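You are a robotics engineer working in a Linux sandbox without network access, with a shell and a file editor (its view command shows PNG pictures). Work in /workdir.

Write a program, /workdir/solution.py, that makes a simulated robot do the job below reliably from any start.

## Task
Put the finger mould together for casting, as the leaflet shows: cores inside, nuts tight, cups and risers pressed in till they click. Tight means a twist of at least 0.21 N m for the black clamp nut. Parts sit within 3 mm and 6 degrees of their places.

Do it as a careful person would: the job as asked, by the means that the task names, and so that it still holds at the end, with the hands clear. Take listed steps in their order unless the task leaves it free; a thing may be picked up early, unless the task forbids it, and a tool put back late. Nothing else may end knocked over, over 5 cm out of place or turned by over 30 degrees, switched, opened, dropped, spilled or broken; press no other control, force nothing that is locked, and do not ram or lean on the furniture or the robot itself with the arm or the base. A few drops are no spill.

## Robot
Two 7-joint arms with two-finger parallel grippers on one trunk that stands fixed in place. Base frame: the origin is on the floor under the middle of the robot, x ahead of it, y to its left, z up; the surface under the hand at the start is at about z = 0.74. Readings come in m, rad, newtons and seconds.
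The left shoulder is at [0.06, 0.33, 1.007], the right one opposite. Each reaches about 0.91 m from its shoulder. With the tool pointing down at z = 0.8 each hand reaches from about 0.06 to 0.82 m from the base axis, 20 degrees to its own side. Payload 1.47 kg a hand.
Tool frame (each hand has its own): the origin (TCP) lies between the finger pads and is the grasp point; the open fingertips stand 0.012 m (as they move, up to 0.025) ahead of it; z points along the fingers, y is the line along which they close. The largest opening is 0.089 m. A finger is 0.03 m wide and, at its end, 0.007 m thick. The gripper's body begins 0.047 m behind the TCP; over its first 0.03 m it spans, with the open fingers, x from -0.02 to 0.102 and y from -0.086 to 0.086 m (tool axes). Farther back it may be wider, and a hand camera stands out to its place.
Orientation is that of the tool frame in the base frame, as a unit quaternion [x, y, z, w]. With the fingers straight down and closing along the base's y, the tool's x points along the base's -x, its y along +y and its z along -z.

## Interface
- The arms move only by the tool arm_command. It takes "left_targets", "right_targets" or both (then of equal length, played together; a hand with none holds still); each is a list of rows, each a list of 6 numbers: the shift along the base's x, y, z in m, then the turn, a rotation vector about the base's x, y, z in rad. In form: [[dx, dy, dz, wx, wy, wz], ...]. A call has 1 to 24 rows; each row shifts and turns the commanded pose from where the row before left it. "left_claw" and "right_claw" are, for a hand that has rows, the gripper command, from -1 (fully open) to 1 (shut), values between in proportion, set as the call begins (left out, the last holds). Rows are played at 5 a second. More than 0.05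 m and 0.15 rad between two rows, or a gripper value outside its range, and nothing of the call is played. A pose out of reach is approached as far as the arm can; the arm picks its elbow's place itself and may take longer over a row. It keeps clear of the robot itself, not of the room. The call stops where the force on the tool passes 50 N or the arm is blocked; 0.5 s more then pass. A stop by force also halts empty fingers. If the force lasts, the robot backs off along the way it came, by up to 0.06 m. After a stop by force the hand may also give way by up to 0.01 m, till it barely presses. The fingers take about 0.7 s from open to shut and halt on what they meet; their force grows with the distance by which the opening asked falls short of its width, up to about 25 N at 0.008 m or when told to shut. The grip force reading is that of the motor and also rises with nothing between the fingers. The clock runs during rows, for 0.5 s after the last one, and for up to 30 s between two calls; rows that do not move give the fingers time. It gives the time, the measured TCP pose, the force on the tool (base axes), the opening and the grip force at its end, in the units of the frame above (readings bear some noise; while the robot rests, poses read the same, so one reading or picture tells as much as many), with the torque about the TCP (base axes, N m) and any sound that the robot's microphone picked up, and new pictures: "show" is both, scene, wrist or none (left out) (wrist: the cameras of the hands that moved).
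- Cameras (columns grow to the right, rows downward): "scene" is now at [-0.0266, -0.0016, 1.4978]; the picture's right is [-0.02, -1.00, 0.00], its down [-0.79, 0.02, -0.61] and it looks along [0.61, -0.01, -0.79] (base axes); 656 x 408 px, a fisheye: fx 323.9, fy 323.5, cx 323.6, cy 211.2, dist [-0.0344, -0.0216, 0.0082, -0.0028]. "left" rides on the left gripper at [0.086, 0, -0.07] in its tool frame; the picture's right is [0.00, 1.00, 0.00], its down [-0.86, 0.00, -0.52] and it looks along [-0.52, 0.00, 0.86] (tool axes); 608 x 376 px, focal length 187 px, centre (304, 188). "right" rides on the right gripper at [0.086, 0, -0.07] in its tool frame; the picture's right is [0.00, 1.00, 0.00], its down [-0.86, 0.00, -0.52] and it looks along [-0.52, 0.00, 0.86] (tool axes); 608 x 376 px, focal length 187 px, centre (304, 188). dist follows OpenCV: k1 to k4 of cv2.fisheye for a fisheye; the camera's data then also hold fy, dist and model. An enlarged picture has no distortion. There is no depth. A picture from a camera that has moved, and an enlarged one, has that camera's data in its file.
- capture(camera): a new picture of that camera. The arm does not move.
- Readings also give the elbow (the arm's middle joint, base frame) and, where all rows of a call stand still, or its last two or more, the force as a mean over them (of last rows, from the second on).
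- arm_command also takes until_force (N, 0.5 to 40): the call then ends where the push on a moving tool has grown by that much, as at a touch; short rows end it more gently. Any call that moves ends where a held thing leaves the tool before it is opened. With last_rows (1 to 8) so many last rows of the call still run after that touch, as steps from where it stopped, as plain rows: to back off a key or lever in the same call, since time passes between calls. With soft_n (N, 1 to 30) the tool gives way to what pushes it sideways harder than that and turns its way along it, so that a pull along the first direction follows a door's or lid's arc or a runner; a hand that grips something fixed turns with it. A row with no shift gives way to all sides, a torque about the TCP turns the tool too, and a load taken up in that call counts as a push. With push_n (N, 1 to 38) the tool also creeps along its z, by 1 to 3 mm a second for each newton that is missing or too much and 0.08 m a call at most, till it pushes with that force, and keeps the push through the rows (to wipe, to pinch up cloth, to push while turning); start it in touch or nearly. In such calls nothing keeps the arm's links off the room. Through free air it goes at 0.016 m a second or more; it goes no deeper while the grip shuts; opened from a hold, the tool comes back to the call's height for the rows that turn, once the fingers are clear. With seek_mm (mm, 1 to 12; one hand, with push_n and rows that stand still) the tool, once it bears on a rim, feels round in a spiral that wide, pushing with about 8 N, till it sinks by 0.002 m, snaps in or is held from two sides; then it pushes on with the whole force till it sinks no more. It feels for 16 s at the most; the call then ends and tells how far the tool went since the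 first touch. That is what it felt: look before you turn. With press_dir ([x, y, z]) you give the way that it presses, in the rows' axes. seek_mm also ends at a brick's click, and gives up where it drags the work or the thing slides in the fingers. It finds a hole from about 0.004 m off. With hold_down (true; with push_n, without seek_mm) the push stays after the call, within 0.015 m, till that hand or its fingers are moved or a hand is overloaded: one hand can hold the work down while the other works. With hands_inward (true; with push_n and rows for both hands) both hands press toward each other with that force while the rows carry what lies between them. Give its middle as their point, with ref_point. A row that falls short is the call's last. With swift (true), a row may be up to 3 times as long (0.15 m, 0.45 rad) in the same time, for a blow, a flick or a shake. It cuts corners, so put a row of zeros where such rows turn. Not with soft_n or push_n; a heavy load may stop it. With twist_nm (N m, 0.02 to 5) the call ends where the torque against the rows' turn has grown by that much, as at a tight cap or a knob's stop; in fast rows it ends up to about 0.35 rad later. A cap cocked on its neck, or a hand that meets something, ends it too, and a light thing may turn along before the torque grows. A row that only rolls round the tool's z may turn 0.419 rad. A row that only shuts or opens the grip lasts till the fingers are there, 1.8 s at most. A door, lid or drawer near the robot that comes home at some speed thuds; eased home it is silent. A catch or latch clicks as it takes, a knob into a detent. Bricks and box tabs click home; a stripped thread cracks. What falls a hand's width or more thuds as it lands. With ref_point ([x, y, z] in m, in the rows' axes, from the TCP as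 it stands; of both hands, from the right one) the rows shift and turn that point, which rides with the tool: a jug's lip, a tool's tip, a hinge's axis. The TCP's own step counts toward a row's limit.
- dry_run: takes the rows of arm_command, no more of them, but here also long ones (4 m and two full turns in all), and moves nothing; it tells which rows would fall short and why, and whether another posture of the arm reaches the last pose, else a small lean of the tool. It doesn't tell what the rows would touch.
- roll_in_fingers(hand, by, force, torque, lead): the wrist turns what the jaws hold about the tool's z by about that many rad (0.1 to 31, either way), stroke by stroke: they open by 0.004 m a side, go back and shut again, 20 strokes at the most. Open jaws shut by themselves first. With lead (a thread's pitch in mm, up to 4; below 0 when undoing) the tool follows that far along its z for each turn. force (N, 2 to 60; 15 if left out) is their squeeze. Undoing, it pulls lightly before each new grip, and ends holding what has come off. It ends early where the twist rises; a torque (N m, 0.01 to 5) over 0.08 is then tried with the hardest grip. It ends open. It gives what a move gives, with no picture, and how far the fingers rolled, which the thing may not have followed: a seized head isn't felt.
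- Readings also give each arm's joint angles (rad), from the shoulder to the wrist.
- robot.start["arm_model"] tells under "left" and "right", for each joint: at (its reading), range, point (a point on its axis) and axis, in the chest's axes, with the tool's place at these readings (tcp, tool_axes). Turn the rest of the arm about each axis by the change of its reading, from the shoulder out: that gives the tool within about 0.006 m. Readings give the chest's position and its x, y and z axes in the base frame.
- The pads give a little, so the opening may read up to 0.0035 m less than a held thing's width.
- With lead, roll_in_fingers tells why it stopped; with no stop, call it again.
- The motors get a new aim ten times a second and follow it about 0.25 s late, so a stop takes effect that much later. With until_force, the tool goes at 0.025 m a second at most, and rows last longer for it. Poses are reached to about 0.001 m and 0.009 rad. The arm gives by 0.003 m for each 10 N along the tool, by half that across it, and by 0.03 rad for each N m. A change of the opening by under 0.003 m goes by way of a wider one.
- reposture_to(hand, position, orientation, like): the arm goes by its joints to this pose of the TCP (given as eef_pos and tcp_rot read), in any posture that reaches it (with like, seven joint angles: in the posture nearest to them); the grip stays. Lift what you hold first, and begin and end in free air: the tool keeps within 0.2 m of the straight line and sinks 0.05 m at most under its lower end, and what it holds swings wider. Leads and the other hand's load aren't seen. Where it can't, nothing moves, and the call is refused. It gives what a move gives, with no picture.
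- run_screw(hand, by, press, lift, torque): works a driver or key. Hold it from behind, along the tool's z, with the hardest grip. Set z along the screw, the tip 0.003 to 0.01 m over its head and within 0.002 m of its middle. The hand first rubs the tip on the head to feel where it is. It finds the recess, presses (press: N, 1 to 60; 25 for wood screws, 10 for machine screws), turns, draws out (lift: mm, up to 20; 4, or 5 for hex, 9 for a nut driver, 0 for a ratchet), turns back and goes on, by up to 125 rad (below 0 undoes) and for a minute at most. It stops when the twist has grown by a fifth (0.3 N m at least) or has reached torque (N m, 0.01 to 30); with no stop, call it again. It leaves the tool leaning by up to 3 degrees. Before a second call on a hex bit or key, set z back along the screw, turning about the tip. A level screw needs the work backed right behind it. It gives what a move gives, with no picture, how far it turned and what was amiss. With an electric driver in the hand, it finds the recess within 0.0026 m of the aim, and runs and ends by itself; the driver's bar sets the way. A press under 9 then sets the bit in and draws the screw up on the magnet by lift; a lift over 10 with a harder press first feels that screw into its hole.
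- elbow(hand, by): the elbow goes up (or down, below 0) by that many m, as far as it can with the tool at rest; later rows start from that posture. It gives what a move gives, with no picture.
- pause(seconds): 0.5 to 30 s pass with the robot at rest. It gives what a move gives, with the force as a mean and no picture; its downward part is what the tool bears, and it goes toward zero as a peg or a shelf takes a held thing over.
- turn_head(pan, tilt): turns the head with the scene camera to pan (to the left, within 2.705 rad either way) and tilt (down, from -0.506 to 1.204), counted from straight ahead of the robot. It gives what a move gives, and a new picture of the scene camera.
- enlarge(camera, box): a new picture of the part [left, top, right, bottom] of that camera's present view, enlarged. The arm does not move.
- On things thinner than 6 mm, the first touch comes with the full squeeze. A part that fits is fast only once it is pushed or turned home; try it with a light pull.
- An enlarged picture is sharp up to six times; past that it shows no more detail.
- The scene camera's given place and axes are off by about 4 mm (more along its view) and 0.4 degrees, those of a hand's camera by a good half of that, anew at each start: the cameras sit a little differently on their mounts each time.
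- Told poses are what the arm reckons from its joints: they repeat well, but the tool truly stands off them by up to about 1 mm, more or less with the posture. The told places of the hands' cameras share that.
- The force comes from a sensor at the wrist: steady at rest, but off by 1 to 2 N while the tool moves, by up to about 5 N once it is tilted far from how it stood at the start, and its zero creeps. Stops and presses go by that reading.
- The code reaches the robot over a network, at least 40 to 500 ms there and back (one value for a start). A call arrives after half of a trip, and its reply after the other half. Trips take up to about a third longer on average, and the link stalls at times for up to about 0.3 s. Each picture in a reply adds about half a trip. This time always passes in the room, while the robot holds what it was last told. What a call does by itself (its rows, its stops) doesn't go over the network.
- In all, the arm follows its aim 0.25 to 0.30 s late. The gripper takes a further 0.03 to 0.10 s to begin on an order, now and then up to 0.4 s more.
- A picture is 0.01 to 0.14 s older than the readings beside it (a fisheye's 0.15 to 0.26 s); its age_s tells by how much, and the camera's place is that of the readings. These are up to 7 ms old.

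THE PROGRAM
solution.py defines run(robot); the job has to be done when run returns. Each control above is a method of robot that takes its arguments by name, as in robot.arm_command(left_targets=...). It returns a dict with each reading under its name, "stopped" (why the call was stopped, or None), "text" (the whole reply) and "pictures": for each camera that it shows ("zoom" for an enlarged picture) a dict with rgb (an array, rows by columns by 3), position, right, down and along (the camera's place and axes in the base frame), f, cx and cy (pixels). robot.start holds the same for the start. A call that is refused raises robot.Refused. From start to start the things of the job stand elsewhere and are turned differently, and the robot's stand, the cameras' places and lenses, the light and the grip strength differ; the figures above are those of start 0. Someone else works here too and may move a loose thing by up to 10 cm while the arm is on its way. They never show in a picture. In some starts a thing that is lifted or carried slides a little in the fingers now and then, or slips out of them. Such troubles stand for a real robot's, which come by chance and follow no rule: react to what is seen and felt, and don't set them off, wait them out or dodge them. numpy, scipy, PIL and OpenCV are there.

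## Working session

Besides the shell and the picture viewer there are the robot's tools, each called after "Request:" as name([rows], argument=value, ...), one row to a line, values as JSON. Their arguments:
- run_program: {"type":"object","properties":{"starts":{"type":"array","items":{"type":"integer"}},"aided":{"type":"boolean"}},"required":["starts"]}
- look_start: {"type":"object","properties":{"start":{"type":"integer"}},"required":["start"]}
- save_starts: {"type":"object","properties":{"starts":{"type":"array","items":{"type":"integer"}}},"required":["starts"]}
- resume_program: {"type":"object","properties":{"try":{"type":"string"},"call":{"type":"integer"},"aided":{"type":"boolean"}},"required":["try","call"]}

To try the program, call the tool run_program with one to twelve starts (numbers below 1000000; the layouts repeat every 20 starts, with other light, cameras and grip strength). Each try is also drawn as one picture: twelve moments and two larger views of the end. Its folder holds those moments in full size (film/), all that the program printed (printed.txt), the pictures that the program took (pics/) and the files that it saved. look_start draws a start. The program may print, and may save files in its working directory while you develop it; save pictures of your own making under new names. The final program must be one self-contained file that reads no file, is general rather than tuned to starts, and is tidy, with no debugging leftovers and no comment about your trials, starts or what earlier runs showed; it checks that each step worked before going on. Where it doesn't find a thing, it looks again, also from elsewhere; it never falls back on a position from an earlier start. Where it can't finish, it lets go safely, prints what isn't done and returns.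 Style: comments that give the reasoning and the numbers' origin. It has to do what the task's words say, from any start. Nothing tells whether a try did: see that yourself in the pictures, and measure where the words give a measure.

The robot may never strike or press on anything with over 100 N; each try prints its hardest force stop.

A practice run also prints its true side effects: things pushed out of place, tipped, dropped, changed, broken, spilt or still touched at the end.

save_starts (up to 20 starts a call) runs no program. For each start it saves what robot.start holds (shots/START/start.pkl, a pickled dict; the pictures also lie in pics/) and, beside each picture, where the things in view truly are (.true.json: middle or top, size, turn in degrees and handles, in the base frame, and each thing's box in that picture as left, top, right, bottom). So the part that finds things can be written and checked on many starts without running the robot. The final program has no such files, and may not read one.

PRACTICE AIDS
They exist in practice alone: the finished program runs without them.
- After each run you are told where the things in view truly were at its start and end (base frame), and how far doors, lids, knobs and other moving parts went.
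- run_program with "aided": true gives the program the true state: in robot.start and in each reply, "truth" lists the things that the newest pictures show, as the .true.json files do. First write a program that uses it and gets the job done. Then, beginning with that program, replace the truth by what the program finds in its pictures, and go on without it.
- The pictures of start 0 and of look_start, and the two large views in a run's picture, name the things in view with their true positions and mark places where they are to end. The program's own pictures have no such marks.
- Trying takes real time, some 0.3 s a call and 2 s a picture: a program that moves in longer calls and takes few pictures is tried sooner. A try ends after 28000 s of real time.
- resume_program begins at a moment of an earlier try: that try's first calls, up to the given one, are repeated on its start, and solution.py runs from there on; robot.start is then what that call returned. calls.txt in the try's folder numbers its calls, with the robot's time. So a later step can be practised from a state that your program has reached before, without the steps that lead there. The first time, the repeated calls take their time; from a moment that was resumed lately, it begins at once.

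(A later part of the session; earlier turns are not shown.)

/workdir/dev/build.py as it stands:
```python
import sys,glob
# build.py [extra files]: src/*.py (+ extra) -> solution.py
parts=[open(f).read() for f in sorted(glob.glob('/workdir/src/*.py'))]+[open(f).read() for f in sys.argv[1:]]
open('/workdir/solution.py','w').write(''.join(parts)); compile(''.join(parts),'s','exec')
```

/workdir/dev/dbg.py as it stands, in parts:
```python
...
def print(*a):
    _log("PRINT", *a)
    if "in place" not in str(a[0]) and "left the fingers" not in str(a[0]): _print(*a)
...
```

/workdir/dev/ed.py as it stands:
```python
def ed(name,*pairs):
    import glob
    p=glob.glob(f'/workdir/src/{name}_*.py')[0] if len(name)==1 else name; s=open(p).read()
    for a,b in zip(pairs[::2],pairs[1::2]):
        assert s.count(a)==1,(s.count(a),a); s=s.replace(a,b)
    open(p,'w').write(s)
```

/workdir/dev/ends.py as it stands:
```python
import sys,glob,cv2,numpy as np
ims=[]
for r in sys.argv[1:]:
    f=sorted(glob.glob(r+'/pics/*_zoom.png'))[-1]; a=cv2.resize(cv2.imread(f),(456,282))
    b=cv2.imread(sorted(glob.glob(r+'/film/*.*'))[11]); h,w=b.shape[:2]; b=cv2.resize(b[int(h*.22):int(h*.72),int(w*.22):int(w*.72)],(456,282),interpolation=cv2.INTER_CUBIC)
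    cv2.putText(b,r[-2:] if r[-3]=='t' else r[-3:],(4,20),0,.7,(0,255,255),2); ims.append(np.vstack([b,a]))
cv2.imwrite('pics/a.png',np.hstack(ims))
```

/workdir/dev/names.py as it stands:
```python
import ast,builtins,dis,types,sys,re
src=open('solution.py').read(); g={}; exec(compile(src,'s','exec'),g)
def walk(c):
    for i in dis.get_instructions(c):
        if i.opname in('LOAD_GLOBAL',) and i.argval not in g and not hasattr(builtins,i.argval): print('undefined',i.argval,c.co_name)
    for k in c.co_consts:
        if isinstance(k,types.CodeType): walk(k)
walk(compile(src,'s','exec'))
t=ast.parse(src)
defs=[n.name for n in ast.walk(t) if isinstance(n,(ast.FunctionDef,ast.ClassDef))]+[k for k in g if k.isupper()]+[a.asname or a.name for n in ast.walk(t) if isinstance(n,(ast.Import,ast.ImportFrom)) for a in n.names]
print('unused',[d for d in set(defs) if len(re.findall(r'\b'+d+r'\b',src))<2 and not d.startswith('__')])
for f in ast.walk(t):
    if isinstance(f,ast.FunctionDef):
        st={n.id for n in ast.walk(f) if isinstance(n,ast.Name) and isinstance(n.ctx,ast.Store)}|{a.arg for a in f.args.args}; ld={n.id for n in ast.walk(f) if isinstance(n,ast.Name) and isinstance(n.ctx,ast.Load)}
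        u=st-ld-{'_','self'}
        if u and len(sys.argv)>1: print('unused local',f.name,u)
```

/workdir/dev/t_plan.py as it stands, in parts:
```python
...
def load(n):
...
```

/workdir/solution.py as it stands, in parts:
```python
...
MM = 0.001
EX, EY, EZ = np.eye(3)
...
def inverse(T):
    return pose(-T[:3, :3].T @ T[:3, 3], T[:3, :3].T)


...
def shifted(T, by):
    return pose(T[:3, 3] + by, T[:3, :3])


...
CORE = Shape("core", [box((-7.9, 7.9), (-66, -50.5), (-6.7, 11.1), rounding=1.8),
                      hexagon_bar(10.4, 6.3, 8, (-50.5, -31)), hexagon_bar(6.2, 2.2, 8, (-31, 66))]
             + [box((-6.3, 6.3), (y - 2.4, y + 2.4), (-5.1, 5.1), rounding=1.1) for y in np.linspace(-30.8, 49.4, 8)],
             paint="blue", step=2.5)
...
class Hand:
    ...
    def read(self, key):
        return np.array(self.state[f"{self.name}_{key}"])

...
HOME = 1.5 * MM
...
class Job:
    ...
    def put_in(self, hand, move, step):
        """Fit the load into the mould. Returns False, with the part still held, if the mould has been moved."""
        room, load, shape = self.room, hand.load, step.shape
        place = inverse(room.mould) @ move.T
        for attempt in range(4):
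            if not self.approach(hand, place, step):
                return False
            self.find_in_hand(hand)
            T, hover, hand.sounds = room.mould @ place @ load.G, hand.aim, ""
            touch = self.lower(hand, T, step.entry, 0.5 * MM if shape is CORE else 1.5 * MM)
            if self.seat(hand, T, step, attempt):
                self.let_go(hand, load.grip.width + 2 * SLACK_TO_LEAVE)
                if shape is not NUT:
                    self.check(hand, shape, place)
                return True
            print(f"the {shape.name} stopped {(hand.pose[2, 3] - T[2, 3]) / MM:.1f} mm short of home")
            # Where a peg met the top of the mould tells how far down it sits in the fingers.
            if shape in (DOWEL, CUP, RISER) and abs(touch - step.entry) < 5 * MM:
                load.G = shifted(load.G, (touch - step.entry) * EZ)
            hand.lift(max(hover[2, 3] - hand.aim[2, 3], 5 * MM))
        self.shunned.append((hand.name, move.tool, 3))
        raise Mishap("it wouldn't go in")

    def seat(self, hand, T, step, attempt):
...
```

View /workdir/pics/a.png

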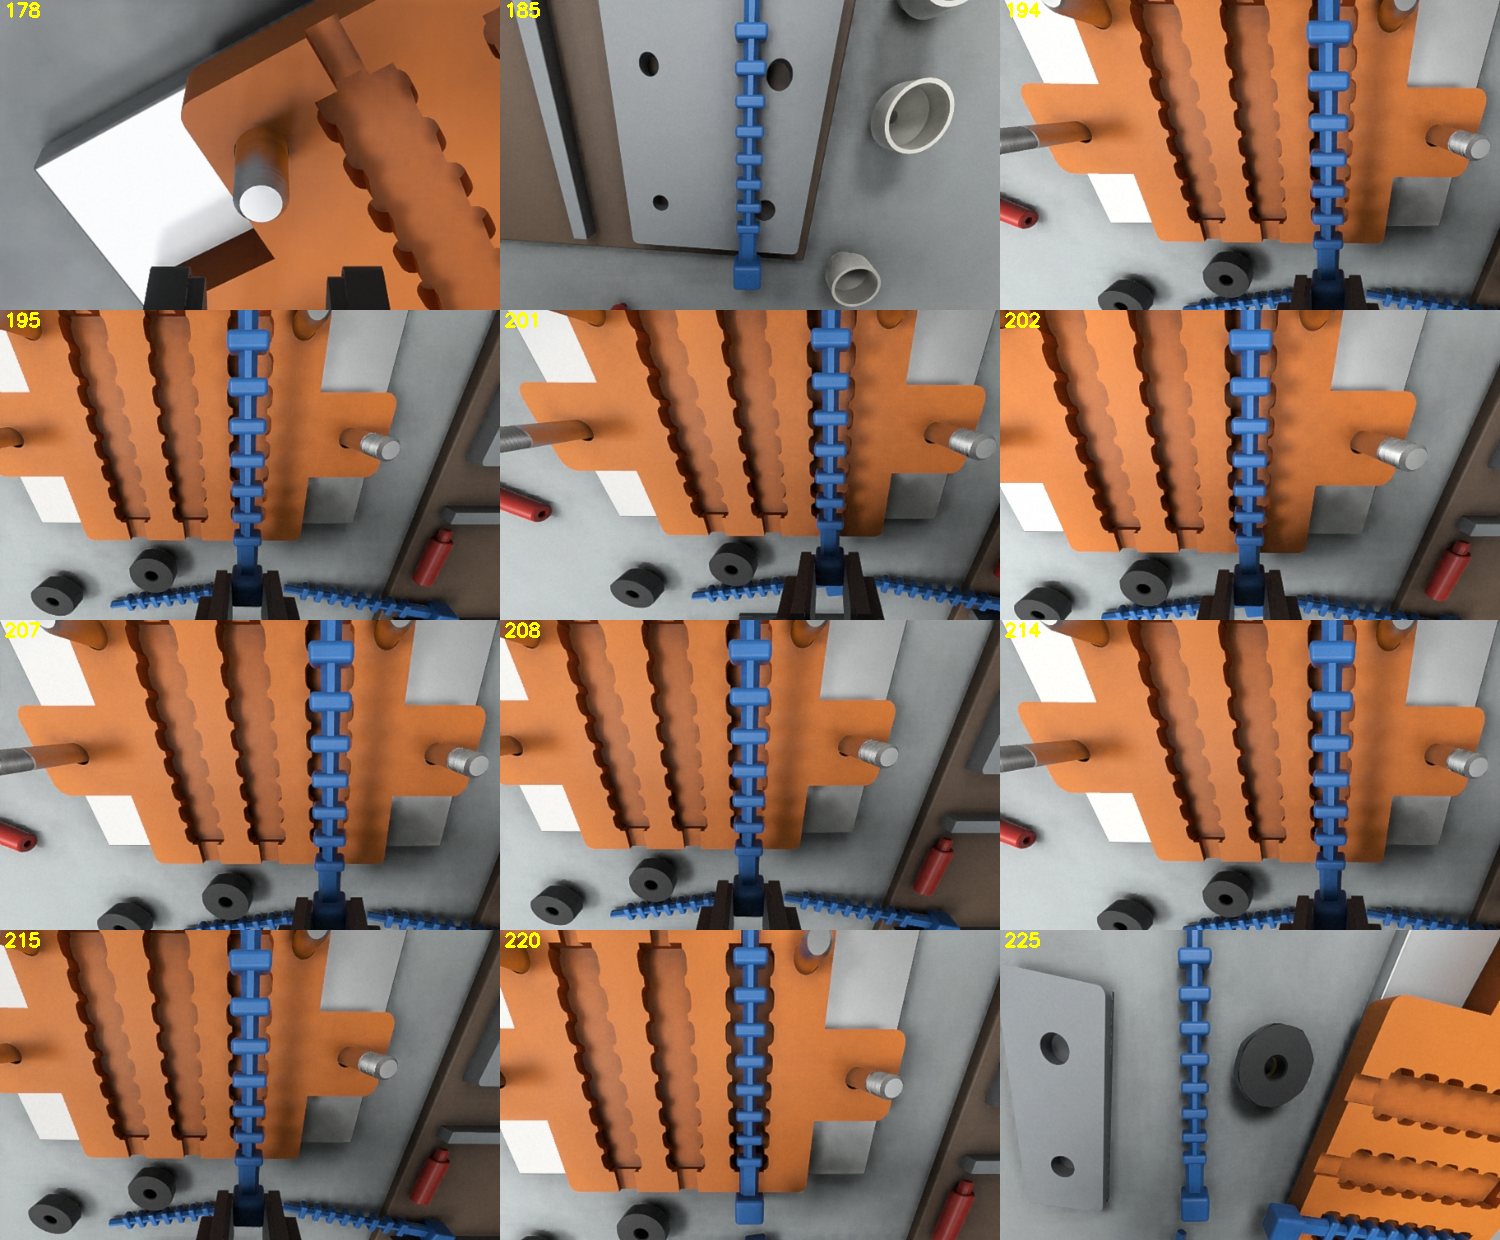

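```bash
cd /workdir; grep -n "CORE" src/b_shapes.py; grep -n -B2 -A14 "^CORE_HEAD\|^def core_shape\|^CORE_LENGTH" src/b_shapes.py | head -70
```

```text
230:CORE = Shape("core", [box((-7.9, 7.9), (-66, -50.5), (-6.7, 11.1), rounding=1.8),
234:CORE_HEAD, CORE_LENGTH = Shape("core's head", CORE.solids[:1]), 0.132
232-             + [box((-6.3, 6.3), (y - 2.4, y + 2.4), (-5.1, 5.1), rounding=1.1) for y in np.linspace(-30.8, 49.4, 8)],
233-             paint="blue", step=2.5)
234:CORE_HEAD, CORE_LENGTH = Shape("core's head", CORE.solids[:1]), 0.132
235-
236-# The rack has two rails for cores and a block with a row of holes each for risers and cups.
237-RACK_TOP, BLOCK_TOP = 21.4, 15.7
238-RISER_RESTS, CUP_RESTS = ([(x, y) for y in (-60, 0, 60)] for x in (71.5, 128.5))
239-DOWEL_RESTS = [(-26, 0), (26, 0)]
240-RACK = Shape("rack", [box((-131.5, 157), (-94.5, 94.5), (0, 9.2)), box((53.4, 150.3), (-85, 85), (9.2, RACK_TOP))]
241-             + [box((x - 4, x + 4), (-85, 85), (9.2, 22.5)) for x in (-79.7, 22.3)],
242-             [(*p, RACK_TOP, 4.2) for p in RISER_RESTS] + [(*p, RACK_TOP, 5.6) for p in CUP_RESTS], step=6)
243-BLOCK = Shape("dowel block", [box((-50, 50), (-20, 20), (0, BLOCK_TOP))],
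244-              [(*p, BLOCK_TOP, 5.7) for p in DOWEL_RESTS], "grey", step=3)
245-# Where parts may stand in those holes.
246-SEATS = {(BLOCK, DOWEL): [(*p, 4) for p in DOWEL_RESTS], (RACK, CUP): [(*p, RACK_TOP - 7) for p in CUP_RESTS],
247-         (RACK, RISER): [(*p, RACK_TOP - 7) for p in RISER_RESTS]}
248-
```

```bash
cd /workdir; cat > /tmp/e.py <<'E'
exec(open('dev/ed.py').read())
ed('h','''        place = inverse(room.mould) @ move.T
        for attempt in range(4):''','''        place, back = inverse(room.mould) @ move.T, 0
        for attempt in range(4):''',
'''            T, hover, hand.sounds = room.mould @ place @ load.G, hand.aim, ""''',
'''            T, hover, hand.sounds = room.mould @ shifted(place, -back * EY) @ load.G, hand.aim, ""''',
'''                load.G = shifted(load.G, (touch - step.entry) * EZ)
''','''                load.G = shifted(load.G, (touch - step.entry) * EZ)
            # A core's head hangs 6.7 mm under its axis. Stopped that high, it may sit on the half's edge.
            if shape is CORE and touch > 5.5 * MM:
                back = min(back + MM, HOME)
''')
E
python3 /tmp/e.py; python3 dev/build.py; python3 dev/names.py 1; cp solution.py dev/sol_033.py; grep -n "def shifted" -A4 solution.py; python3 dev/ends.py runs/032_start{80,83,68}
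```

```text
unused []
unused local outline {'eye'}
65:def shifted(T, by):
66-    return pose(T[:3, 3] + by, T[:3, :3])
67-
68-
69-def turned(T, by, about=None):
```

View /workdir/pics/a.png

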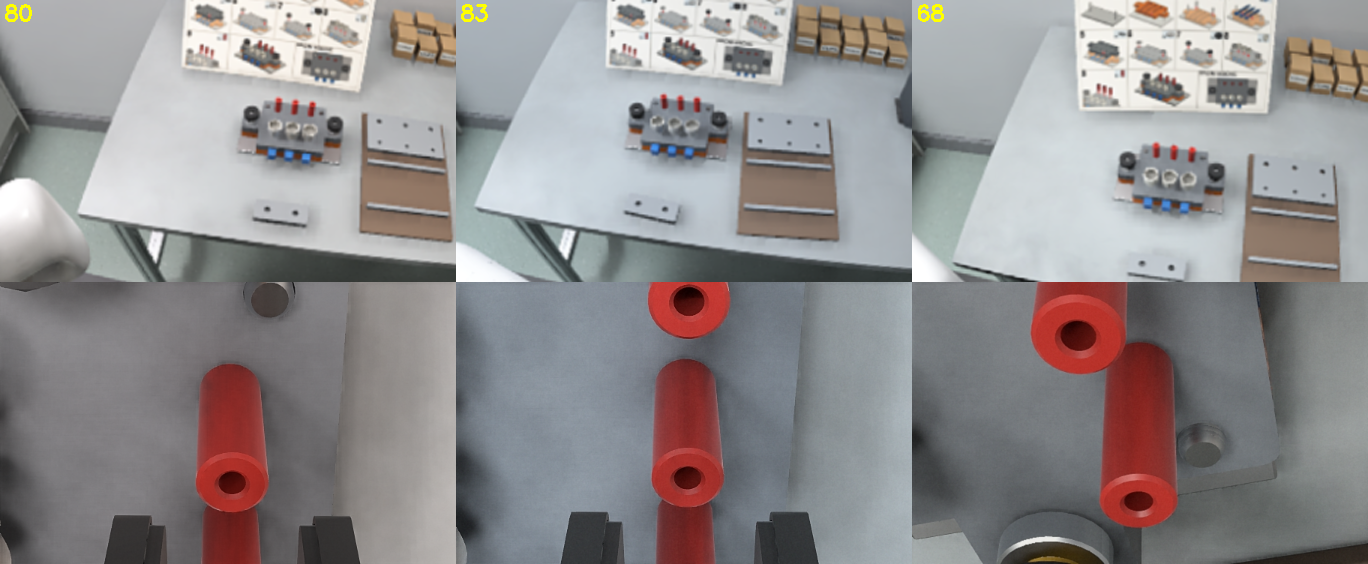

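Request:
run_program(starts=[86,62,64,71])

```text
start 86: the program ran to its end; ended at 1417 s after 592 calls; force stops 0; side effects: none; picture: runs/033_start86/film.png
truly, at the start (base frame, m): clamp plate middle [0.475, 0.155, 0.773], turned -90.0 degrees; orange mould half middle [0.328, 0.411, 0.748], turned -84.0 degrees; grey mould half middle [0.512, 0.403, 0.748], turned -107.0 degrees; finger core middle [0.329, 0.268, 0.757], turned -82.0 degrees; finger core middle [0.382, -0.248, 0.748], turned 113.0 degrees; finger core middle [0.411, -0.139, 0.764], turned 27.0 degrees; steel dowel middle [0.359, 0.148, 0.758], turned -59.0 degrees; clamp washer middle [0.284, 0.258, 0.744], turned -86.0 degrees; steel dowel middle [0.39, 0.045, 0.758], turned 155.0 degrees; clamp washer middle [0.359, 0.106, 0.744], turned 152.0 degrees; pouring cup middle [0.492, -0.245, 0.758], turned -93.0 degrees; vent riser middle [0.423, -0.018, 0.77], turned -4.0 degrees; pouring cup middle [0.393, 0.106, 0.758], turned 3.0 degrees; vent riser middle [0.35, 0.007, 0.761], turned 72.0 degrees; pouring cup middle [0.572, -0.156, 0.758], turned -3.0 degrees; vent riser middle [0.581, 0.063, 0.761], turned -61.0 degrees
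truly, at the end (base frame, m): clamp plate middle [0.475, 0.156, 0.773], turned -90.0 degrees; orange mould half middle [0.475, 0.156, 0.758], turned -90.0 degrees; grey mould half middle [0.475, 0.156, 0.774], turned -90.0 degrees; finger core middle [0.466, 0.122, 0.768], turned -90.0 degrees; finger core middle [0.466, 0.156, 0.768], turned -90.0 degrees; finger core middle [0.466, 0.19, 0.768], turned -90.0 degrees; steel dowel middle [0.517, 0.1, 0.768], turned -74.0 degrees; clamp washer middle [0.475, 0.073, 0.786], turned -123.0 degrees; steel dowel middle [0.517, 0.212, 0.768], turned -175.0 degrees; clamp washer middle [0.475, 0.239, 0.786], turned 166.0 degrees; pouring cup middle [0.447, 0.19, 0.794], turned -19.0 degrees; vent riser middle [0.509, 0.19, 0.797], turned 26.0 degrees; pouring cup middle [0.447, 0.122, 0.794], turned 91.0 degrees; vent riser middle [0.509, 0.156, 0.797], turned 116.0 degrees; pouring cup middle [0.447, 0.156, 0.794], turned 27.0 degrees; vent riser middle [0.509, 0.122, 0.797], turned -46.0 degrees
moving the core out of the way
orange half is in place
dowel is in place
dowel is in place
core: it isn't where it seemed to be
core is in place
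core is in place
moving the cup out of the way
core is in place
grey half is in place
washer is in place
washer is in place
nut is in place
nut is in place
cup is in place
cup is in place
cup is in place
riser is in place
riser is in place
riser is in place
the mould is together

start 62: the program ran to its end; ended at 1090 s after 461 calls; force stops 0; side effects: none; picture: runs/033_start62/film.png
truly, at the start (base frame, m): clamp plate middle [0.427, 0.054, 0.773], turned -90.0 degrees; orange mould half middle [0.327, 0.338, 0.748], turned 90.0 degrees; grey mould half middle [0.538, 0.366, 0.748], turned 14.0 degrees; finger core middle [0.319, -0.135, 0.767], turned -90.0 degrees; finger core middle [0.313, -0.019, 0.748], turned 148.0 degrees; finger core middle [0.319, -0.245, 0.767], turned -90.0 degrees; steel dowel middle [0.539, 0.185, 0.758], turned -119.0 degrees; clamp washer middle [0.31, 0.077, 0.744], turned -173.0 degrees; steel dowel middle [0.405, 0.197, 0.758], turned -24.0 degrees; clamp washer middle [0.219, -0.033, 0.744], turned -68.0 degrees; pouring cup middle [0.244, -0.174, 0.767], turned 146.0 degrees; vent riser middle [0.235, -0.078, 0.761], turned -69.0 degrees; pouring cup middle [0.276, -0.296, 0.758], turned -59.0 degrees; vent riser middle [0.397, -0.297, 0.761], turned -155.0 degrees; pouring cup middle [0.442, -0.318, 0.758], turned -128.0 degrees; vent riser middle [0.525, -0.262, 0.761], turned -14.0 degrees
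truly, at the end (base frame, m): clamp plate middle [0.427, 0.054, 0.773], turned -90.0 degrees; orange mould half middle [0.427, 0.054, 0.758], turned -90.0 degrees; grey mould half middle [0.427, 0.054, 0.774], turned -90.0 degrees; finger core middle [0.419, 0.02, 0.768], turned -90.0 degrees; finger core middle [0.419, 0.054, 0.768], turned -90.0 degrees; finger core middle [0.419, 0.088, 0.768], turned -90.0 degrees; steel dowel middle [0.469, -0.002, 0.768], turned -119.0 degrees; clamp washer middle [0.427, 0.137, 0.786], turned -158.0 degrees; steel dowel middle [0.469, 0.109, 0.768], turned -34.0 degrees; clamp washer middle [0.427, -0.028, 0.786], turned -53.0 degrees; pouring cup middle [0.399, 0.054, 0.794], turned 174.0 degrees; vent riser middle [0.461, 0.088, 0.797], turned -99.0 degrees; pouring cup middle [0.399, 0.02, 0.794], turned -59.0 degrees; vent riser middle [0.461, 0.02, 0.797], turned -82.0 degrees; pouring cup middle [0.399, 0.088, 0.794], turned -38.0 degrees; vent riser middle [0.461, 0.054, 0.797], turned 17.0 degrees
orange half is in place
dowel is in place
dowel is in place
core is in place
core is in place
core is in place
grey half is in place
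washer is in place
washer is in place
nut is in place
nut is in place
cup is in place
cup is in place
cup is in place
riser is in place
riser is in place
riser is in place
the mould is together

start 64: the program ran to its end; ended at 1066 s after 462 calls; force stops 0; side effects: none; picture: runs/033_start64/film.png
truly, at the start (base frame, m): clamp plate middle [0.525, 0.055, 0.773], turned -90.0 degrees; orange mould half middle [0.36, 0.279, 0.748], turned -89.0 degrees; grey mould half middle [0.568, 0.33, 0.748], turned -88.0 degrees; finger core middle [0.441, 0.203, 0.748], turned -5.0 degrees; finger core middle [0.456, -0.178, 0.766], turned -77.0 degrees; finger core middle [0.565, -0.144, 0.768], turned 160.0 degrees; steel dowel middle [0.641, 0.089, 0.758], turned -179.0 degrees; clamp washer middle [0.423, 0.016, 0.744], turned -180.0 degrees; steel dowel middle [0.632, -0.002, 0.758], turned -38.0 degrees; clamp washer middle [0.394, -0.341, 0.744], turned 2.0 degrees; pouring cup middle [0.446, -0.12, 0.767], turned -16.0 degrees; vent riser middle [0.637, 0.117, 0.761], turned -4.0 degrees; pouring cup middle [0.449, -0.32, 0.758], turned 18.0 degrees; vent riser middle [0.54, -0.307, 0.746], turned 2.0 degrees; pouring cup middle [0.659, -0.246, 0.758], turned 109.0 degrees; vent riser middle [0.634, -0.168, 0.761], turned -118.0 degrees
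truly, at the end (base frame, m): clamp plate middle [0.524, 0.055, 0.773], turned -90.0 degrees; orange mould half middle [0.524, 0.055, 0.758], turned -90.0 degrees; grey mould half middle [0.524, 0.055, 0.774], turned -90.0 degrees; finger core middle [0.515, 0.019, 0.767], turned -90.0 degrees; finger core middle [0.516, 0.055, 0.768], turned -90.0 degrees; finger core middle [0.515, 0.089, 0.768], turned -90.0 degrees; steel dowel middle [0.566, -0.001, 0.768], turned -132.0 degrees; clamp washer middle [0.524, 0.138, 0.787], turned -150.0 degrees; steel dowel middle [0.566, 0.111, 0.768], turned -23.0 degrees; pouring cup middle [0.496, 0.021, 0.794], turned -1.0 degrees; vent riser middle [0.558, 0.021, 0.797], turned -20.0 degrees; pouring cup middle [0.496, 0.055, 0.794], turned 108.0 degrees; vent riser middle [0.558, 0.089, 0.797], turned -68.0 degrees; pouring cup middle [0.496, 0.089, 0.794], turned 139.0 degrees; vent riser middle [0.558, 0.055, 0.797], turned -58.0 degrees; black clamp nut middle [0.525, -0.028, 0.802], turned -113.0 degrees
orange half is in place
dowel is in place
dowel is in place
core is in place
core is in place
core is in place
grey half is in place
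washer is in place
washer is in place
nut is in place
nut is in place
cup is in place
cup is in place
cup is in place
riser is in place
riser is in place
riser is in place
the mould is together

start 71: the program ran to its end; ended at 1640 s after 754 calls; force stops 0; side effects: none; picture: runs/033_start71/film.png
truly, at the start (base frame, m): clamp plate middle [0.429, 0.031, 0.773], turned -92.0 degrees; orange mould half middle [0.285, 0.255, 0.748], turned -90.0 degrees; grey mould half middle [0.471, 0.28, 0.748], turned -88.0 degrees; finger core middle [0.257, -0.117, 0.752], turned 140.0 degrees; finger core middle [0.433, -0.116, 0.747], turned -2.0 degrees; finger core middle [0.49, -0.386, 0.758], turned 12.0 degrees; steel dowel middle [0.302, 0.03, 0.758], turned -29.0 degrees; clamp washer middle [0.224, 0.105, 0.744], turned -81.0 degrees; steel dowel middle [0.277, 0.131, 0.758], turned 7.0 degrees; clamp washer middle [0.276, -0.09, 0.744], turned 138.0 degrees; pouring cup middle [0.557, -0.313, 0.758], turned -141.0 degrees; vent riser middle [0.234, -0.286, 0.755], turned 86.0 degrees; pouring cup middle [0.337, -0.33, 0.767], turned 35.0 degrees; vent riser middle [0.551, 0.068, 0.761], turned 125.0 degrees; pouring cup middle [0.532, -0.069, 0.758], turned 147.0 degrees; vent riser middle [0.445, -0.37, 0.761], turned 120.0 degrees
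truly, at the end (base frame, m): clamp plate middle [0.429, 0.03, 0.773], turned -92.0 degrees; orange mould half middle [0.429, 0.03, 0.758], turned -92.0 degrees; grey mould half middle [0.429, 0.03, 0.774], turned -92.0 degrees; finger core middle [0.422, 0.065, 0.768], turned -92.0 degrees; finger core middle [0.421, 0.031, 0.768], turned -92.0 degrees; finger core middle [0.42, -0.003, 0.768], turned -92.0 degrees; steel dowel middle [0.47, -0.027, 0.768], turned -46.0 degrees; clamp washer middle [0.432, 0.113, 0.786], turned -114.0 degrees; steel dowel middle [0.473, 0.085, 0.768], turned -10.0 degrees; clamp washer middle [0.427, -0.052, 0.786], turned 150.0 degrees; pouring cup middle [0.401, 0.031, 0.794], turned -99.0 degrees; vent riser middle [0.463, 0.029, 0.797], turned -99.0 degrees; pouring cup middle [0.4, -0.003, 0.794], turned 124.0 degrees; vent riser middle [0.462, -0.005, 0.797], turned 151.0 degrees; pouring cup middle [0.402, 0.065, 0.794], turned -170.0 degrees; vent riser middle [0.464, 0.063, 0.797], turned 96.0 degrees
orange half is in place
dowel is in place
dowel is in place
core is in place
core is in place
core is in place
grey half is in place
washer is in place
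washer is in place
nut: it isn't where it seemed to be
nut is in place
nut is in place
cup is in place
cup is in place
cup is in place
riser: the left hand fell short of its aim
riser: the riser has left the fingers
riser is in place
riser is in place
riser: the riser has left the fingers
riser is in place
the mould is together
```

```bash
cd /workdir; cmp solution.py dev/sol_033.py; python3 dev/ends.py runs/033_start{86,62,64,71}
```

```text
(no output)
```

View /workdir/pics/a.png

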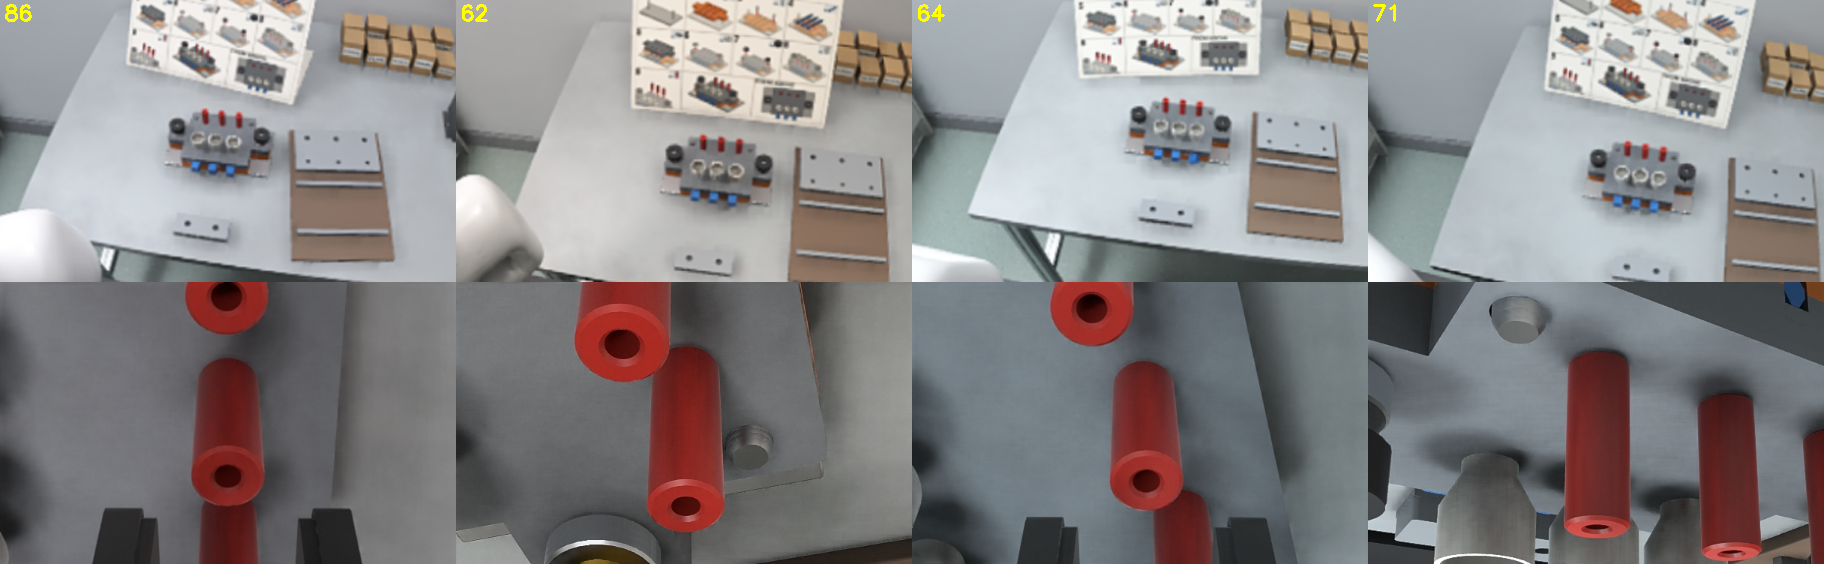

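```bash
cd /workdir; ls runs/033_start64/pics/*.png | sed 's/.*\///;s/_.*//' | tr '\n' ' '; sed -n 226,234p src/b_shapes.py; cat > dev/all.py <<'E'
import sys,cv2,numpy as np,glob
r=sys.argv[1]; lo,hi=int(sys.argv[2]),int(sys.argv[3]); ims=[]
for f in sorted(glob.glob(f'{r}/pics/*.png')):
    n=int(f.split('/')[-1][:3])
    if lo<=n<=hi:
        a=cv2.resize(cv2.imread(f),(380,235)); cv2.putText(a,str(n),(4,16),0,.6,(0,255,255),2); ims.append(a)
ims+=[np.zeros_like(ims[0])]*(-len(ims)%5)
cv2.imwrite('pics/a.png',np.vstack([np.hstack(ims[k:k+5]) for k in range(0,len(ims),5)]))
E
python3 dev/all.py runs/033_start64 36 260
```

```text
000 000 000 001 002 009 010 011 012 013 014 015 016 017 021 025 028 032 035 039 042 046 049 053 056 063 067 078 080 088 105 116 117 122 129 139 140 146 154 164 165 171 179 189 190 195 199 209 210 216 218 222 232 234 241 259 268 269 275 279 288 289 295 301 311 312 330 339 340 352 361 362 368 376 386 387 393 399 409 410 416 422 434 445 456 457 465 469 478 479 485 491 500 501 507             [(0, 0, 37, 11.9)], "grey")
RISER = Shape("riser", [Lathe([(2.4, 0), (3.45, 2), (3.45, 7.2), (6.45, 7.2), (6.45, 42.3), (5.85, 42.9)])],
              [(0, 0, 42.9, 5.85), (0, 0, 42.9, 3.15)], "red")
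# A core's frame has its origin on its axis, half way along, and y toward the tip.
CORE = Shape("core", [box((-7.9, 7.9), (-66, -50.5), (-6.7, 11.1), rounding=1.8),
                      hexagon_bar(10.4, 6.3, 8, (-50.5, -31)), hexagon_bar(6.2, 2.2, 8, (-31, 66))]
             + [box((-6.3, 6.3), (y - 2.4, y + 2.4), (-5.1, 5.1), rounding=1.1) for y in np.linspace(-30.8, 49.4, 8)],
             paint="blue", step=2.5)
CORE_HEAD, CORE_LENGTH = Shape("core's head", CORE.solids[:1]), 0.132
```

View /workdir/pics/a.png

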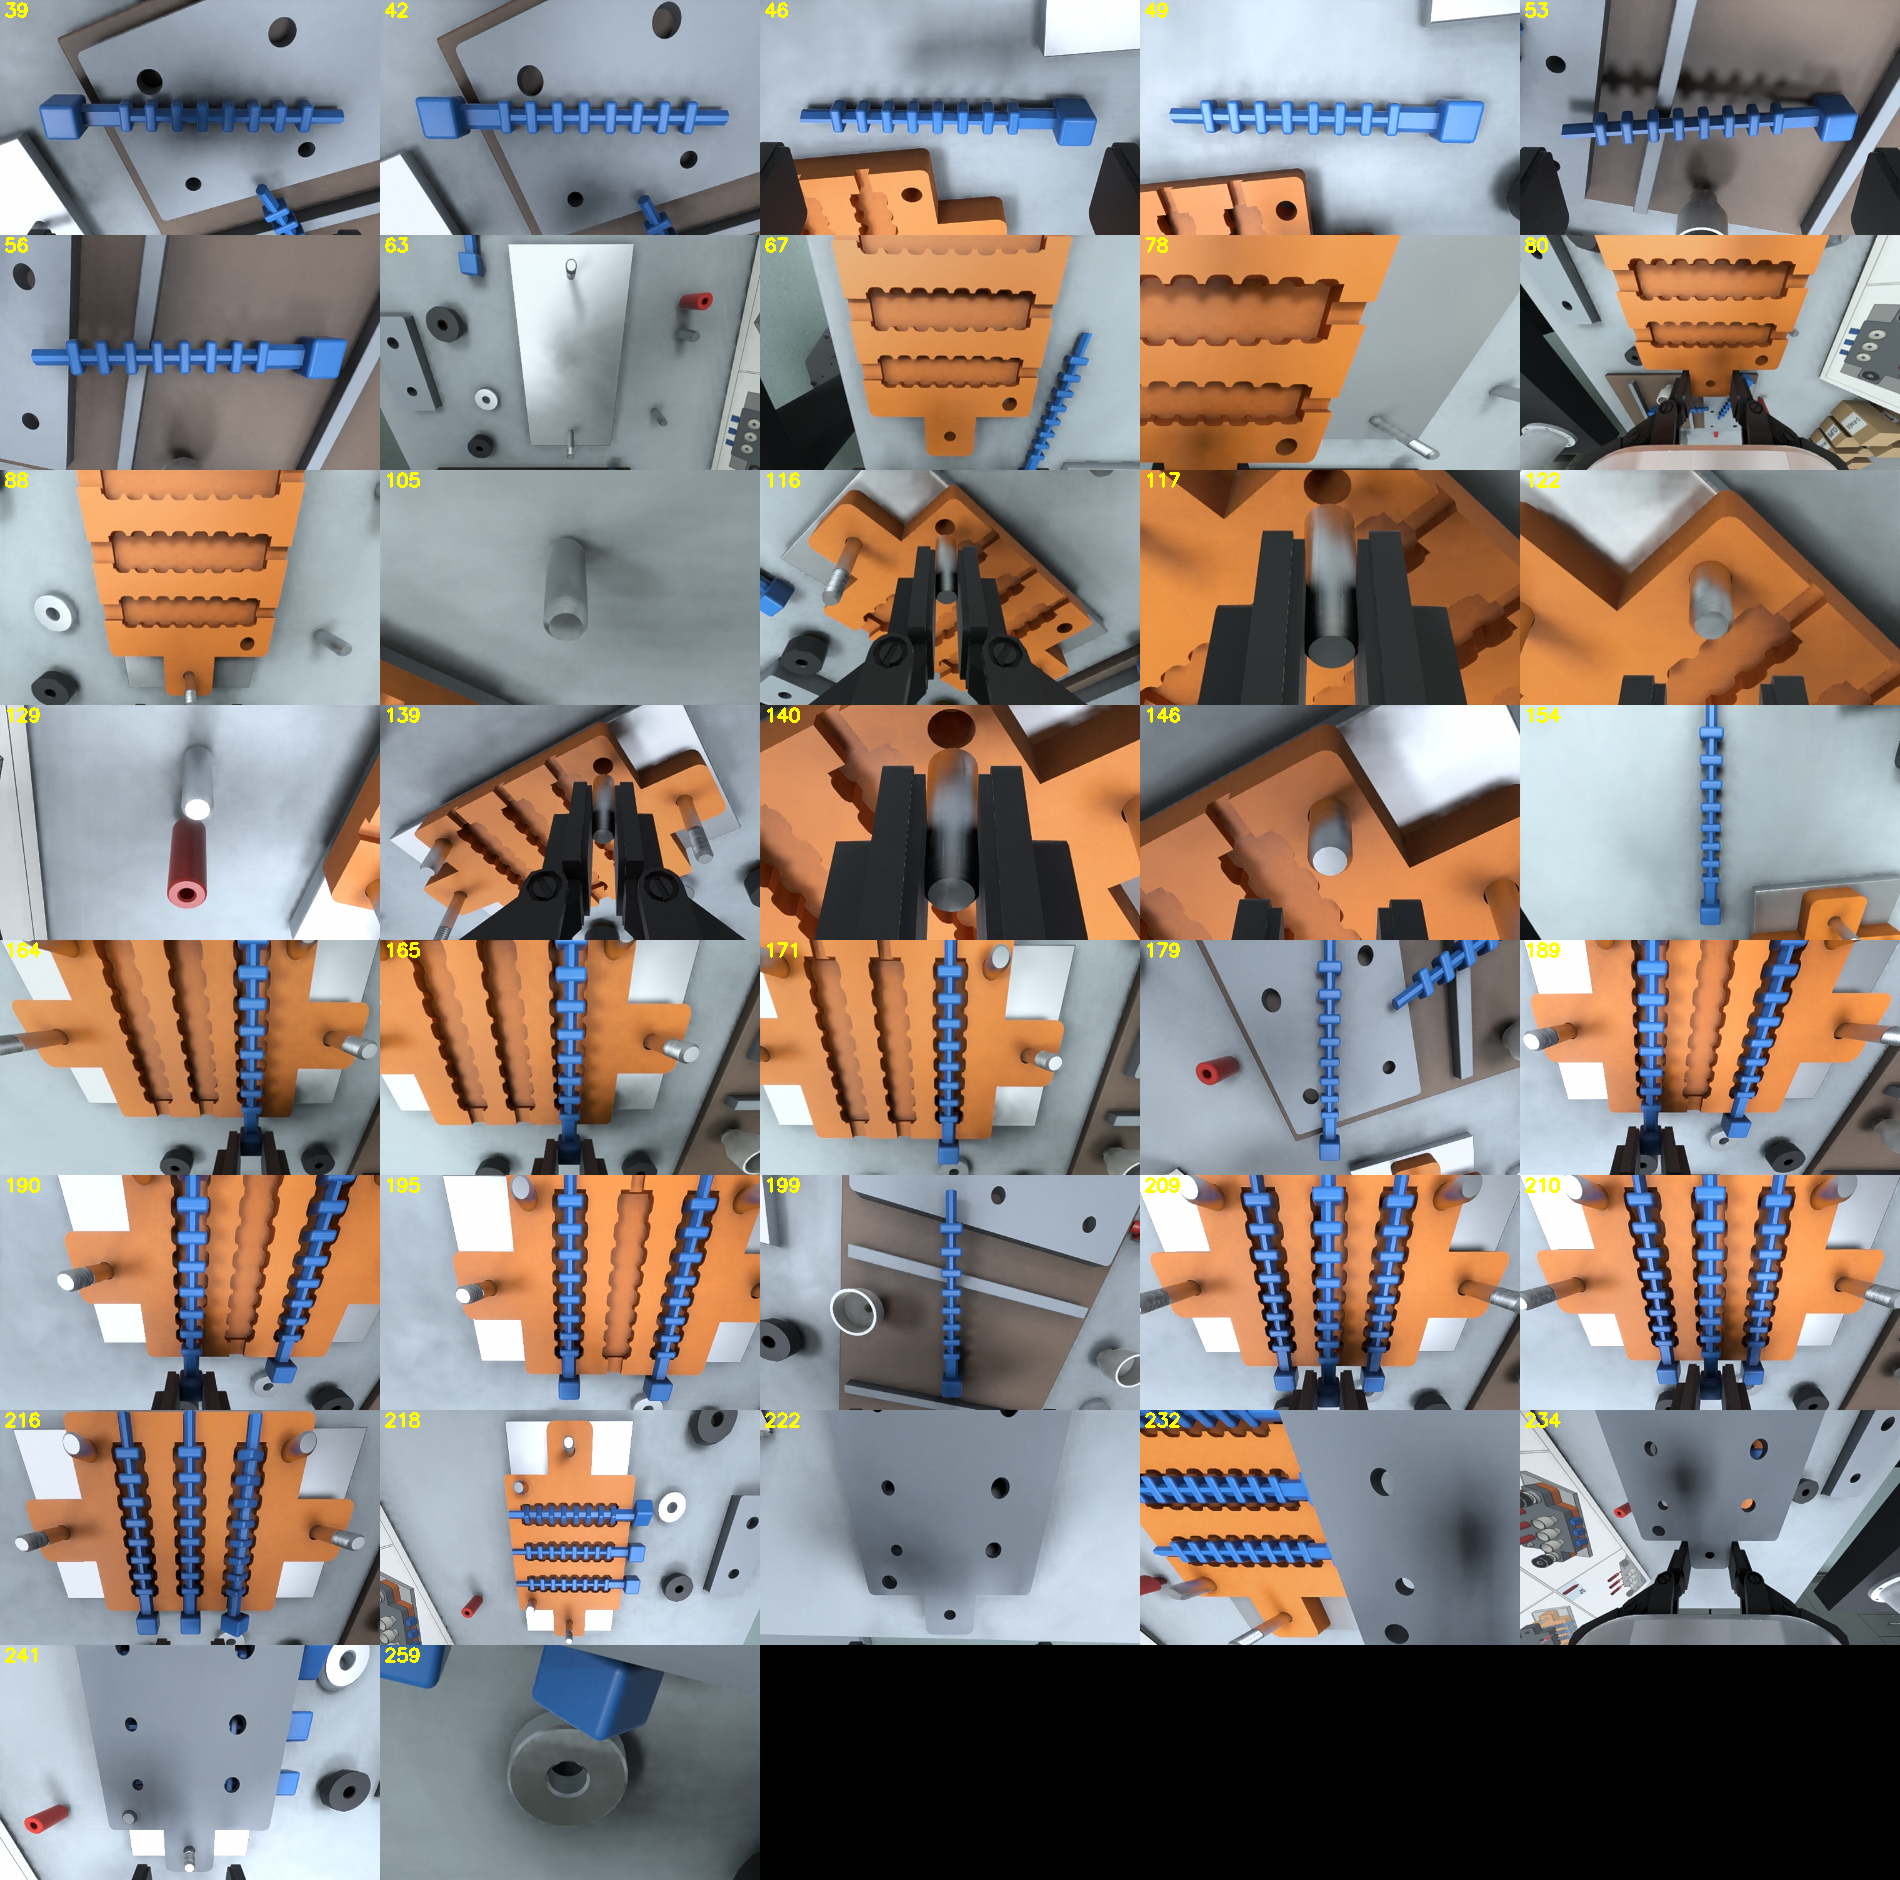

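```bash
cd /workdir; python3 - <<'E'
import cv2,numpy as np
r='runs/033_start64/pics/'
ims=[cv2.imread(r+f'{n}_zoom.png') for n in (195,210,216,218)]
print([i.shape for i in ims])
ims=[cv2.resize(i,(912,564),interpolation=cv2.INTER_CUBIC) for i in ims]
cv2.imwrite('pics/a.png',np.vstack([np.hstack(ims[:2]),np.hstack(ims[2:])]))
E
grep -n "" runs/033_start64/calls.txt | sed -n 172,196p; grep -n "SLACK_TO" src/*.py | head; sed -n 1,140p src/f_plan.py
```

```text
[(376, 608, 3), (376, 608, 3), (376, 608, 3), (376, 608, 3)]
172:172 300.8 s enlarge
173:173 301.4 s dry_run
174:174 301.6 s dry_run
175:175 303.3 s arm_command
176:176 304.7 s arm_command
177:177 306.6 s arm_command
178:178 308.1 s arm_command
179:179 310.2 s arm_command
180:180 313.9 s arm_command
181:181 314.1 s enlarge
182:182 314.4 s enlarge
183:183 315.8 s arm_command
184:184 319.1 s arm_command
185:185 320.3 s arm_command
186:186 322.4 s arm_command
187:187 322.6 s enlarge
188:188 327.7 s arm_command
189:189 327.9 s enlarge
190:190 328.3 s dry_run
191:191 328.4 s dry_run
192:192 331.6 s arm_command
193:193 331.8 s enlarge
194:194 332.1 s dry_run
195:195 332.3 s dry_run
196:196 333.9 s arm_command
src/f_plan.py:9:SLACK_TO_TAKE, SLACK_TO_LEAVE = 4 * MM, 3 * MM
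src/f_plan.py:125:            costs, poses = self.rate((goal @ twins(shape))[None], SLACK_TO_LEAVE, 2.5)
src/f_plan.py:158:        take = self.rate(stops[:, None] @ turns, SLACK_TO_TAKE, 1.5)[0] + [grip.cost for grip in self.grips]
src/f_plan.py:160:        put, poses = self.rate((leaving[:, :, None] @ turns).reshape(len(stops), -1, 4, 4), SLACK_TO_LEAVE, 1.5)
src/f_plan.py:172:        costs, poses = self.rate((T @ twins(self.shape))[None], SLACK_TO_TAKE, 1.5)
src/h_job.py:134:                and crowding(move.tool[None], move.grip, SLACK_TO_TAKE, Terrain([other]))[0] > CROWDING[1]]
src/h_job.py:287:        opening = grip.width + 2 * SLACK_TO_TAKE
src/h_job.py:359:        self.let_go(hand, load.grip.width + 2 * SLACK_TO_LEAVE)
src/h_job.py:391:                self.let_go(hand, load.grip.width + 2 * SLACK_TO_LEAVE)


# ---------------------------------------------------------------------------
# Planning: which hand takes a part, how, and whether it must be set down and
# taken anew on the way. Hands always come and go straight up and down.
# ---------------------------------------------------------------------------

# Room beside the part for each finger as it comes, and as it lets go.
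SLACK_TO_TAKE, SLACK_TO_LEAVE = 4 * MM, 3 * MM
# Beyond this the wrist comes down to the table.
MOST_TILT = np.radians(51)
# Costs: of a grasp that only keeps each of the MARGINS, and of setting a part down to take it anew.
CROWDING, REGRASP = np.array([6, 2.5, 1, 0.3, 0]), 6


class Grip:
    """A way to hold a part: the middle of the fingertips (mm), the way the fingers point and the line on which
    they close, in the part's frame. With a final grip the part can be put into the mould."""

    def __init__(self, tip, way, closing, width, cost=0.0, final=True):
        self.width, self.cost, self.final = width * MM, cost, final
        self.G = pose(np.array(tip) * MM - way * ahead(self.width), np.array([np.cross(closing, way), closing, way]).T)


def round_grips(width, most, table):
    """Grips across a round part. Each row has the angle between the fingers and the axis, how far the pads' one
    corner reaches past the axis, the height of their lowest corner, and the cost. The pads are 31 mm wide.
    Up to the angle most, a grip will do for putting the part in; a nut can only be spun about the tool's axis."""
    grips = []
    for angle, past, low, cost in table:
        sine, cosine = np.sin(np.radians(angle)), np.cos(np.radians(angle))
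        tip = (15.5 * abs(cosine) - past, 0, low + 15.5 * sine)
        grips += [Grip(tip, -np.array([sine, 0, cosine]), side * EY, width, cost, angle <= most) for side in (1, -1)]
    return grips


def core_grips():
    # Only the head stands out of the mould. It is best held with the camera over the core's length.
    grips = []
    for (pitch, y), side in product([(0, -60), (0, -51), (0.2, -59), (-0.2, -61), (0.42, -58), (-0.42, -62)], (1, -1)):
        cost = 1.5 * (side < 0) + 2 * abs(pitch) + 0.5 * (y > -55)
        grips.append(Grip((0, y, 4 + 3 * abs(pitch)), turn(EX * pitch) @ -EZ, side * EX, 16, cost))
    # Any way up, it can be moved by three of its ribs.
    for y, side in product((-19, 4, 26), (1, -1)):
        for way, closing, width in ((EZ, EX, 12.4), (-EZ, EX, 12.4), (EX, EZ, 10), (-EX, EZ, 10)):
            grips.append(Grip(3 * way + y * EY, way, side * closing, width, 0.3 + abs(y + 19) / 40, False))
    # To roll it, a corner of the head is held end to end, just short of the neck (4.9 mm from the axis).
    for angle, side in product(np.radians([45, -45, 135, -135]), (1, -1)):
        out = turn(EY * angle) @ EZ
        tip = 6.2 * out - 58 * EY + 3 * out * [1, 0, -1]
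        grips.append(Grip(tip, -out, side * EY, 16, 1 + 3 * (out[2] < 0), False))
    return grips


def end_grips(length, past):
    """A peg that lies along a wall can still be held end to end."""
    return [Grip((-past, 0, length / 2), -EX, side * EZ, length, 2.5, False) for side in (1, -1)]


# Standing parts are held by their upper end, which stays out of the mould. Lying ones are held at a slant with a
# corner of the pads, so that the hand leans about as far to take them as to set them upright. Past 90 degrees
# the grips are for a part that stands on its head.
EARS = [Grip((85 * side, 0, 2), -EZ, side * EY, 38) for side in (1, -1)]
SHUT = Grip((0, 0, 0), -EZ, EY, 0)
GRIPS = {
    ORANGE: EARS, GREY: EARS, CORE: core_grips(),
    DOWEL: round_grips(10, 40, [(0, 15.5, 21, 0), (20, 21, 20, 0.3), (35, 17.4, 19, 0.6), (40, 3.9, 9, 1),
                                (90, 3.9, 2.5, 1), (90, 3.9, 18, 2)]) + end_grips(36, 3.4),
    WASHER: round_grips(28, 15, [(0, 15.5, 1.5, 0), (0, 25, 1.5, 1.5), (15, 23, 1.3, 1)]),
    NUT: round_grips(29.6, 0, [(0, 15.5, 8, 0), (20, 20, 5, 0.5), (42, 12, 1.5, 1), (90, 8, -2.5, 1), (138, 12, -2.3, 1)]),
    CUP: round_grips(26.9, 35, [(0, 15.5, 22, 0), (20, 21, 19, 0.3), (35, 12, 14, 0.5), (68, 9, 14, 1),
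                                (68, 9, 2, 2), (135, 12, 13.5, 1)]),
    RISER: round_grips(12.9, 43, [(0, 15.5, 26, 0), (20, 21, 24, 0.3), (35, 17.4, 22, 0.6), (43, 5.3, 12, 1),
                                  (90, 5.3, 10, 1), (90, 5.3, -8, 2), (90, 5.3, 26, 2), (137, 5.3, 8, 2)])
    + end_grips(42.9, 4.5)}


def twins(shape):
    """The turns after which a part looks the same."""
    turns = spun(np.eye(4), {ORANGE: 1, GREY: 1, CORE: 1, NUT: 8}.get(shape, 24))
    ends = [np.eye(4)] + [turned(np.eye(4), EX * np.pi, shape.middle)] * (shape is DOWEL)
    return np.array([end @ T for end in ends for T in turns])


def ways_to_rest(shape):
    """Poses in which a part may be left on the table, each with three in which it may be let go for that:
    a core or a cup that leans a little settles by itself, which spares the hand some tilt."""
    ways = []
    for tilt in TILTS.get(shape, (0,))[:4 if shape is CORE else 2]:
        leans = (0, 14, -14) if shape is CORE else (0, 10, 21) if tilt and shape is CUP else (0, 0, 0)
        count = 12 if tilt or shape in (CORE, ORANGE, GREY) else 1
        ways += zip(*(spun(resting(shape, tilt + lean), count) for lean in leans))
    return np.array(ways)


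def crowding(tools, grip, slack, terrain):
    """The cost of the room that the gripper has at each of these poses; infinite where it has none."""
    points, room = gripper(grip.width, grip.width + 2 * slack)
    points = carry_each(np.float32(tools), np.float32(points))
    cost, left = np.full(len(tools), np.inf), np.arange(len(tools))
    for level in range(len(MARGINS)):
        left = left[np.all(points[left, :, 2] - room > terrain.under(points[left], level), 1)]
        cost[left] = CROWDING[level]
    return cost


class Move:
    """A hand with a grip on a part at pose T, and the cost of all that is then still to do."""

    def __init__(self, cost, hand, grip, T, final=False):
        self.cost, self.hand, self.grip, self.T, self.final = cost, hand, grip, T, final
        self.tool = T @ grip.G


class Planner:
    """The cheapest chain of grips that takes a part to the goal; with no goal, to any free place (of those given)."""

    def __init__(self, shape, goal, terrain, spots, shunned):
        self.shape, self.goal, self.terrain, self.spots, self.shunned = shape, goal, terrain, spots, shunned
        self.grips, self.widened = GRIPS[shape], False
        # For each hand and grip: the cost from holding the part so, where it goes next, and whether that is the goal.
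        size = len(SHOULDERS), len(self.grips)
        self.cost, self.next, self.final = np.full(size, np.inf), np.zeros((*size, 4, 4)), np.zeros(size, bool)
        if goal is not None:
            costs, poses = self.rate((goal @ twins(shape))[None], SLACK_TO_LEAVE, 2.5)
            self.cost, self.next = np.where([grip.final for grip in self.grips], costs[0], np.inf), poses[0]
            self.final[:] = True

    def rate(self, poses, slack, tilt_cost):
        """For each row of a part's poses, each hand and each grip: the least cost in the row, and its pose."""
        costs = np.full((*poses.shape[:2], len(SHOULDERS), len(self.grips)), np.inf)
        for g, grip in enumerate(self.grips):
            tools = poses @ grip.G
            tilt = np.arccos(np.clip(-tools[..., 2, 2], -1, 1))
            # With one finger much lower than the other, the lower one meets the ground first.
            fair = (tilt < MOST_TILT) & (np.abs(tools[..., 2, 1]) < 0.47)
            tools = tools[fair]
            cost = crowding(tools, grip, slack, self.terrain) + tilt_cost * (tilt[fair] / (np.pi / 4)) ** 2
            for h, (name, shoulder) in enumerate(SHOULDERS.items()):
                total = cost + Posture(shoulder, tools).strain
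```

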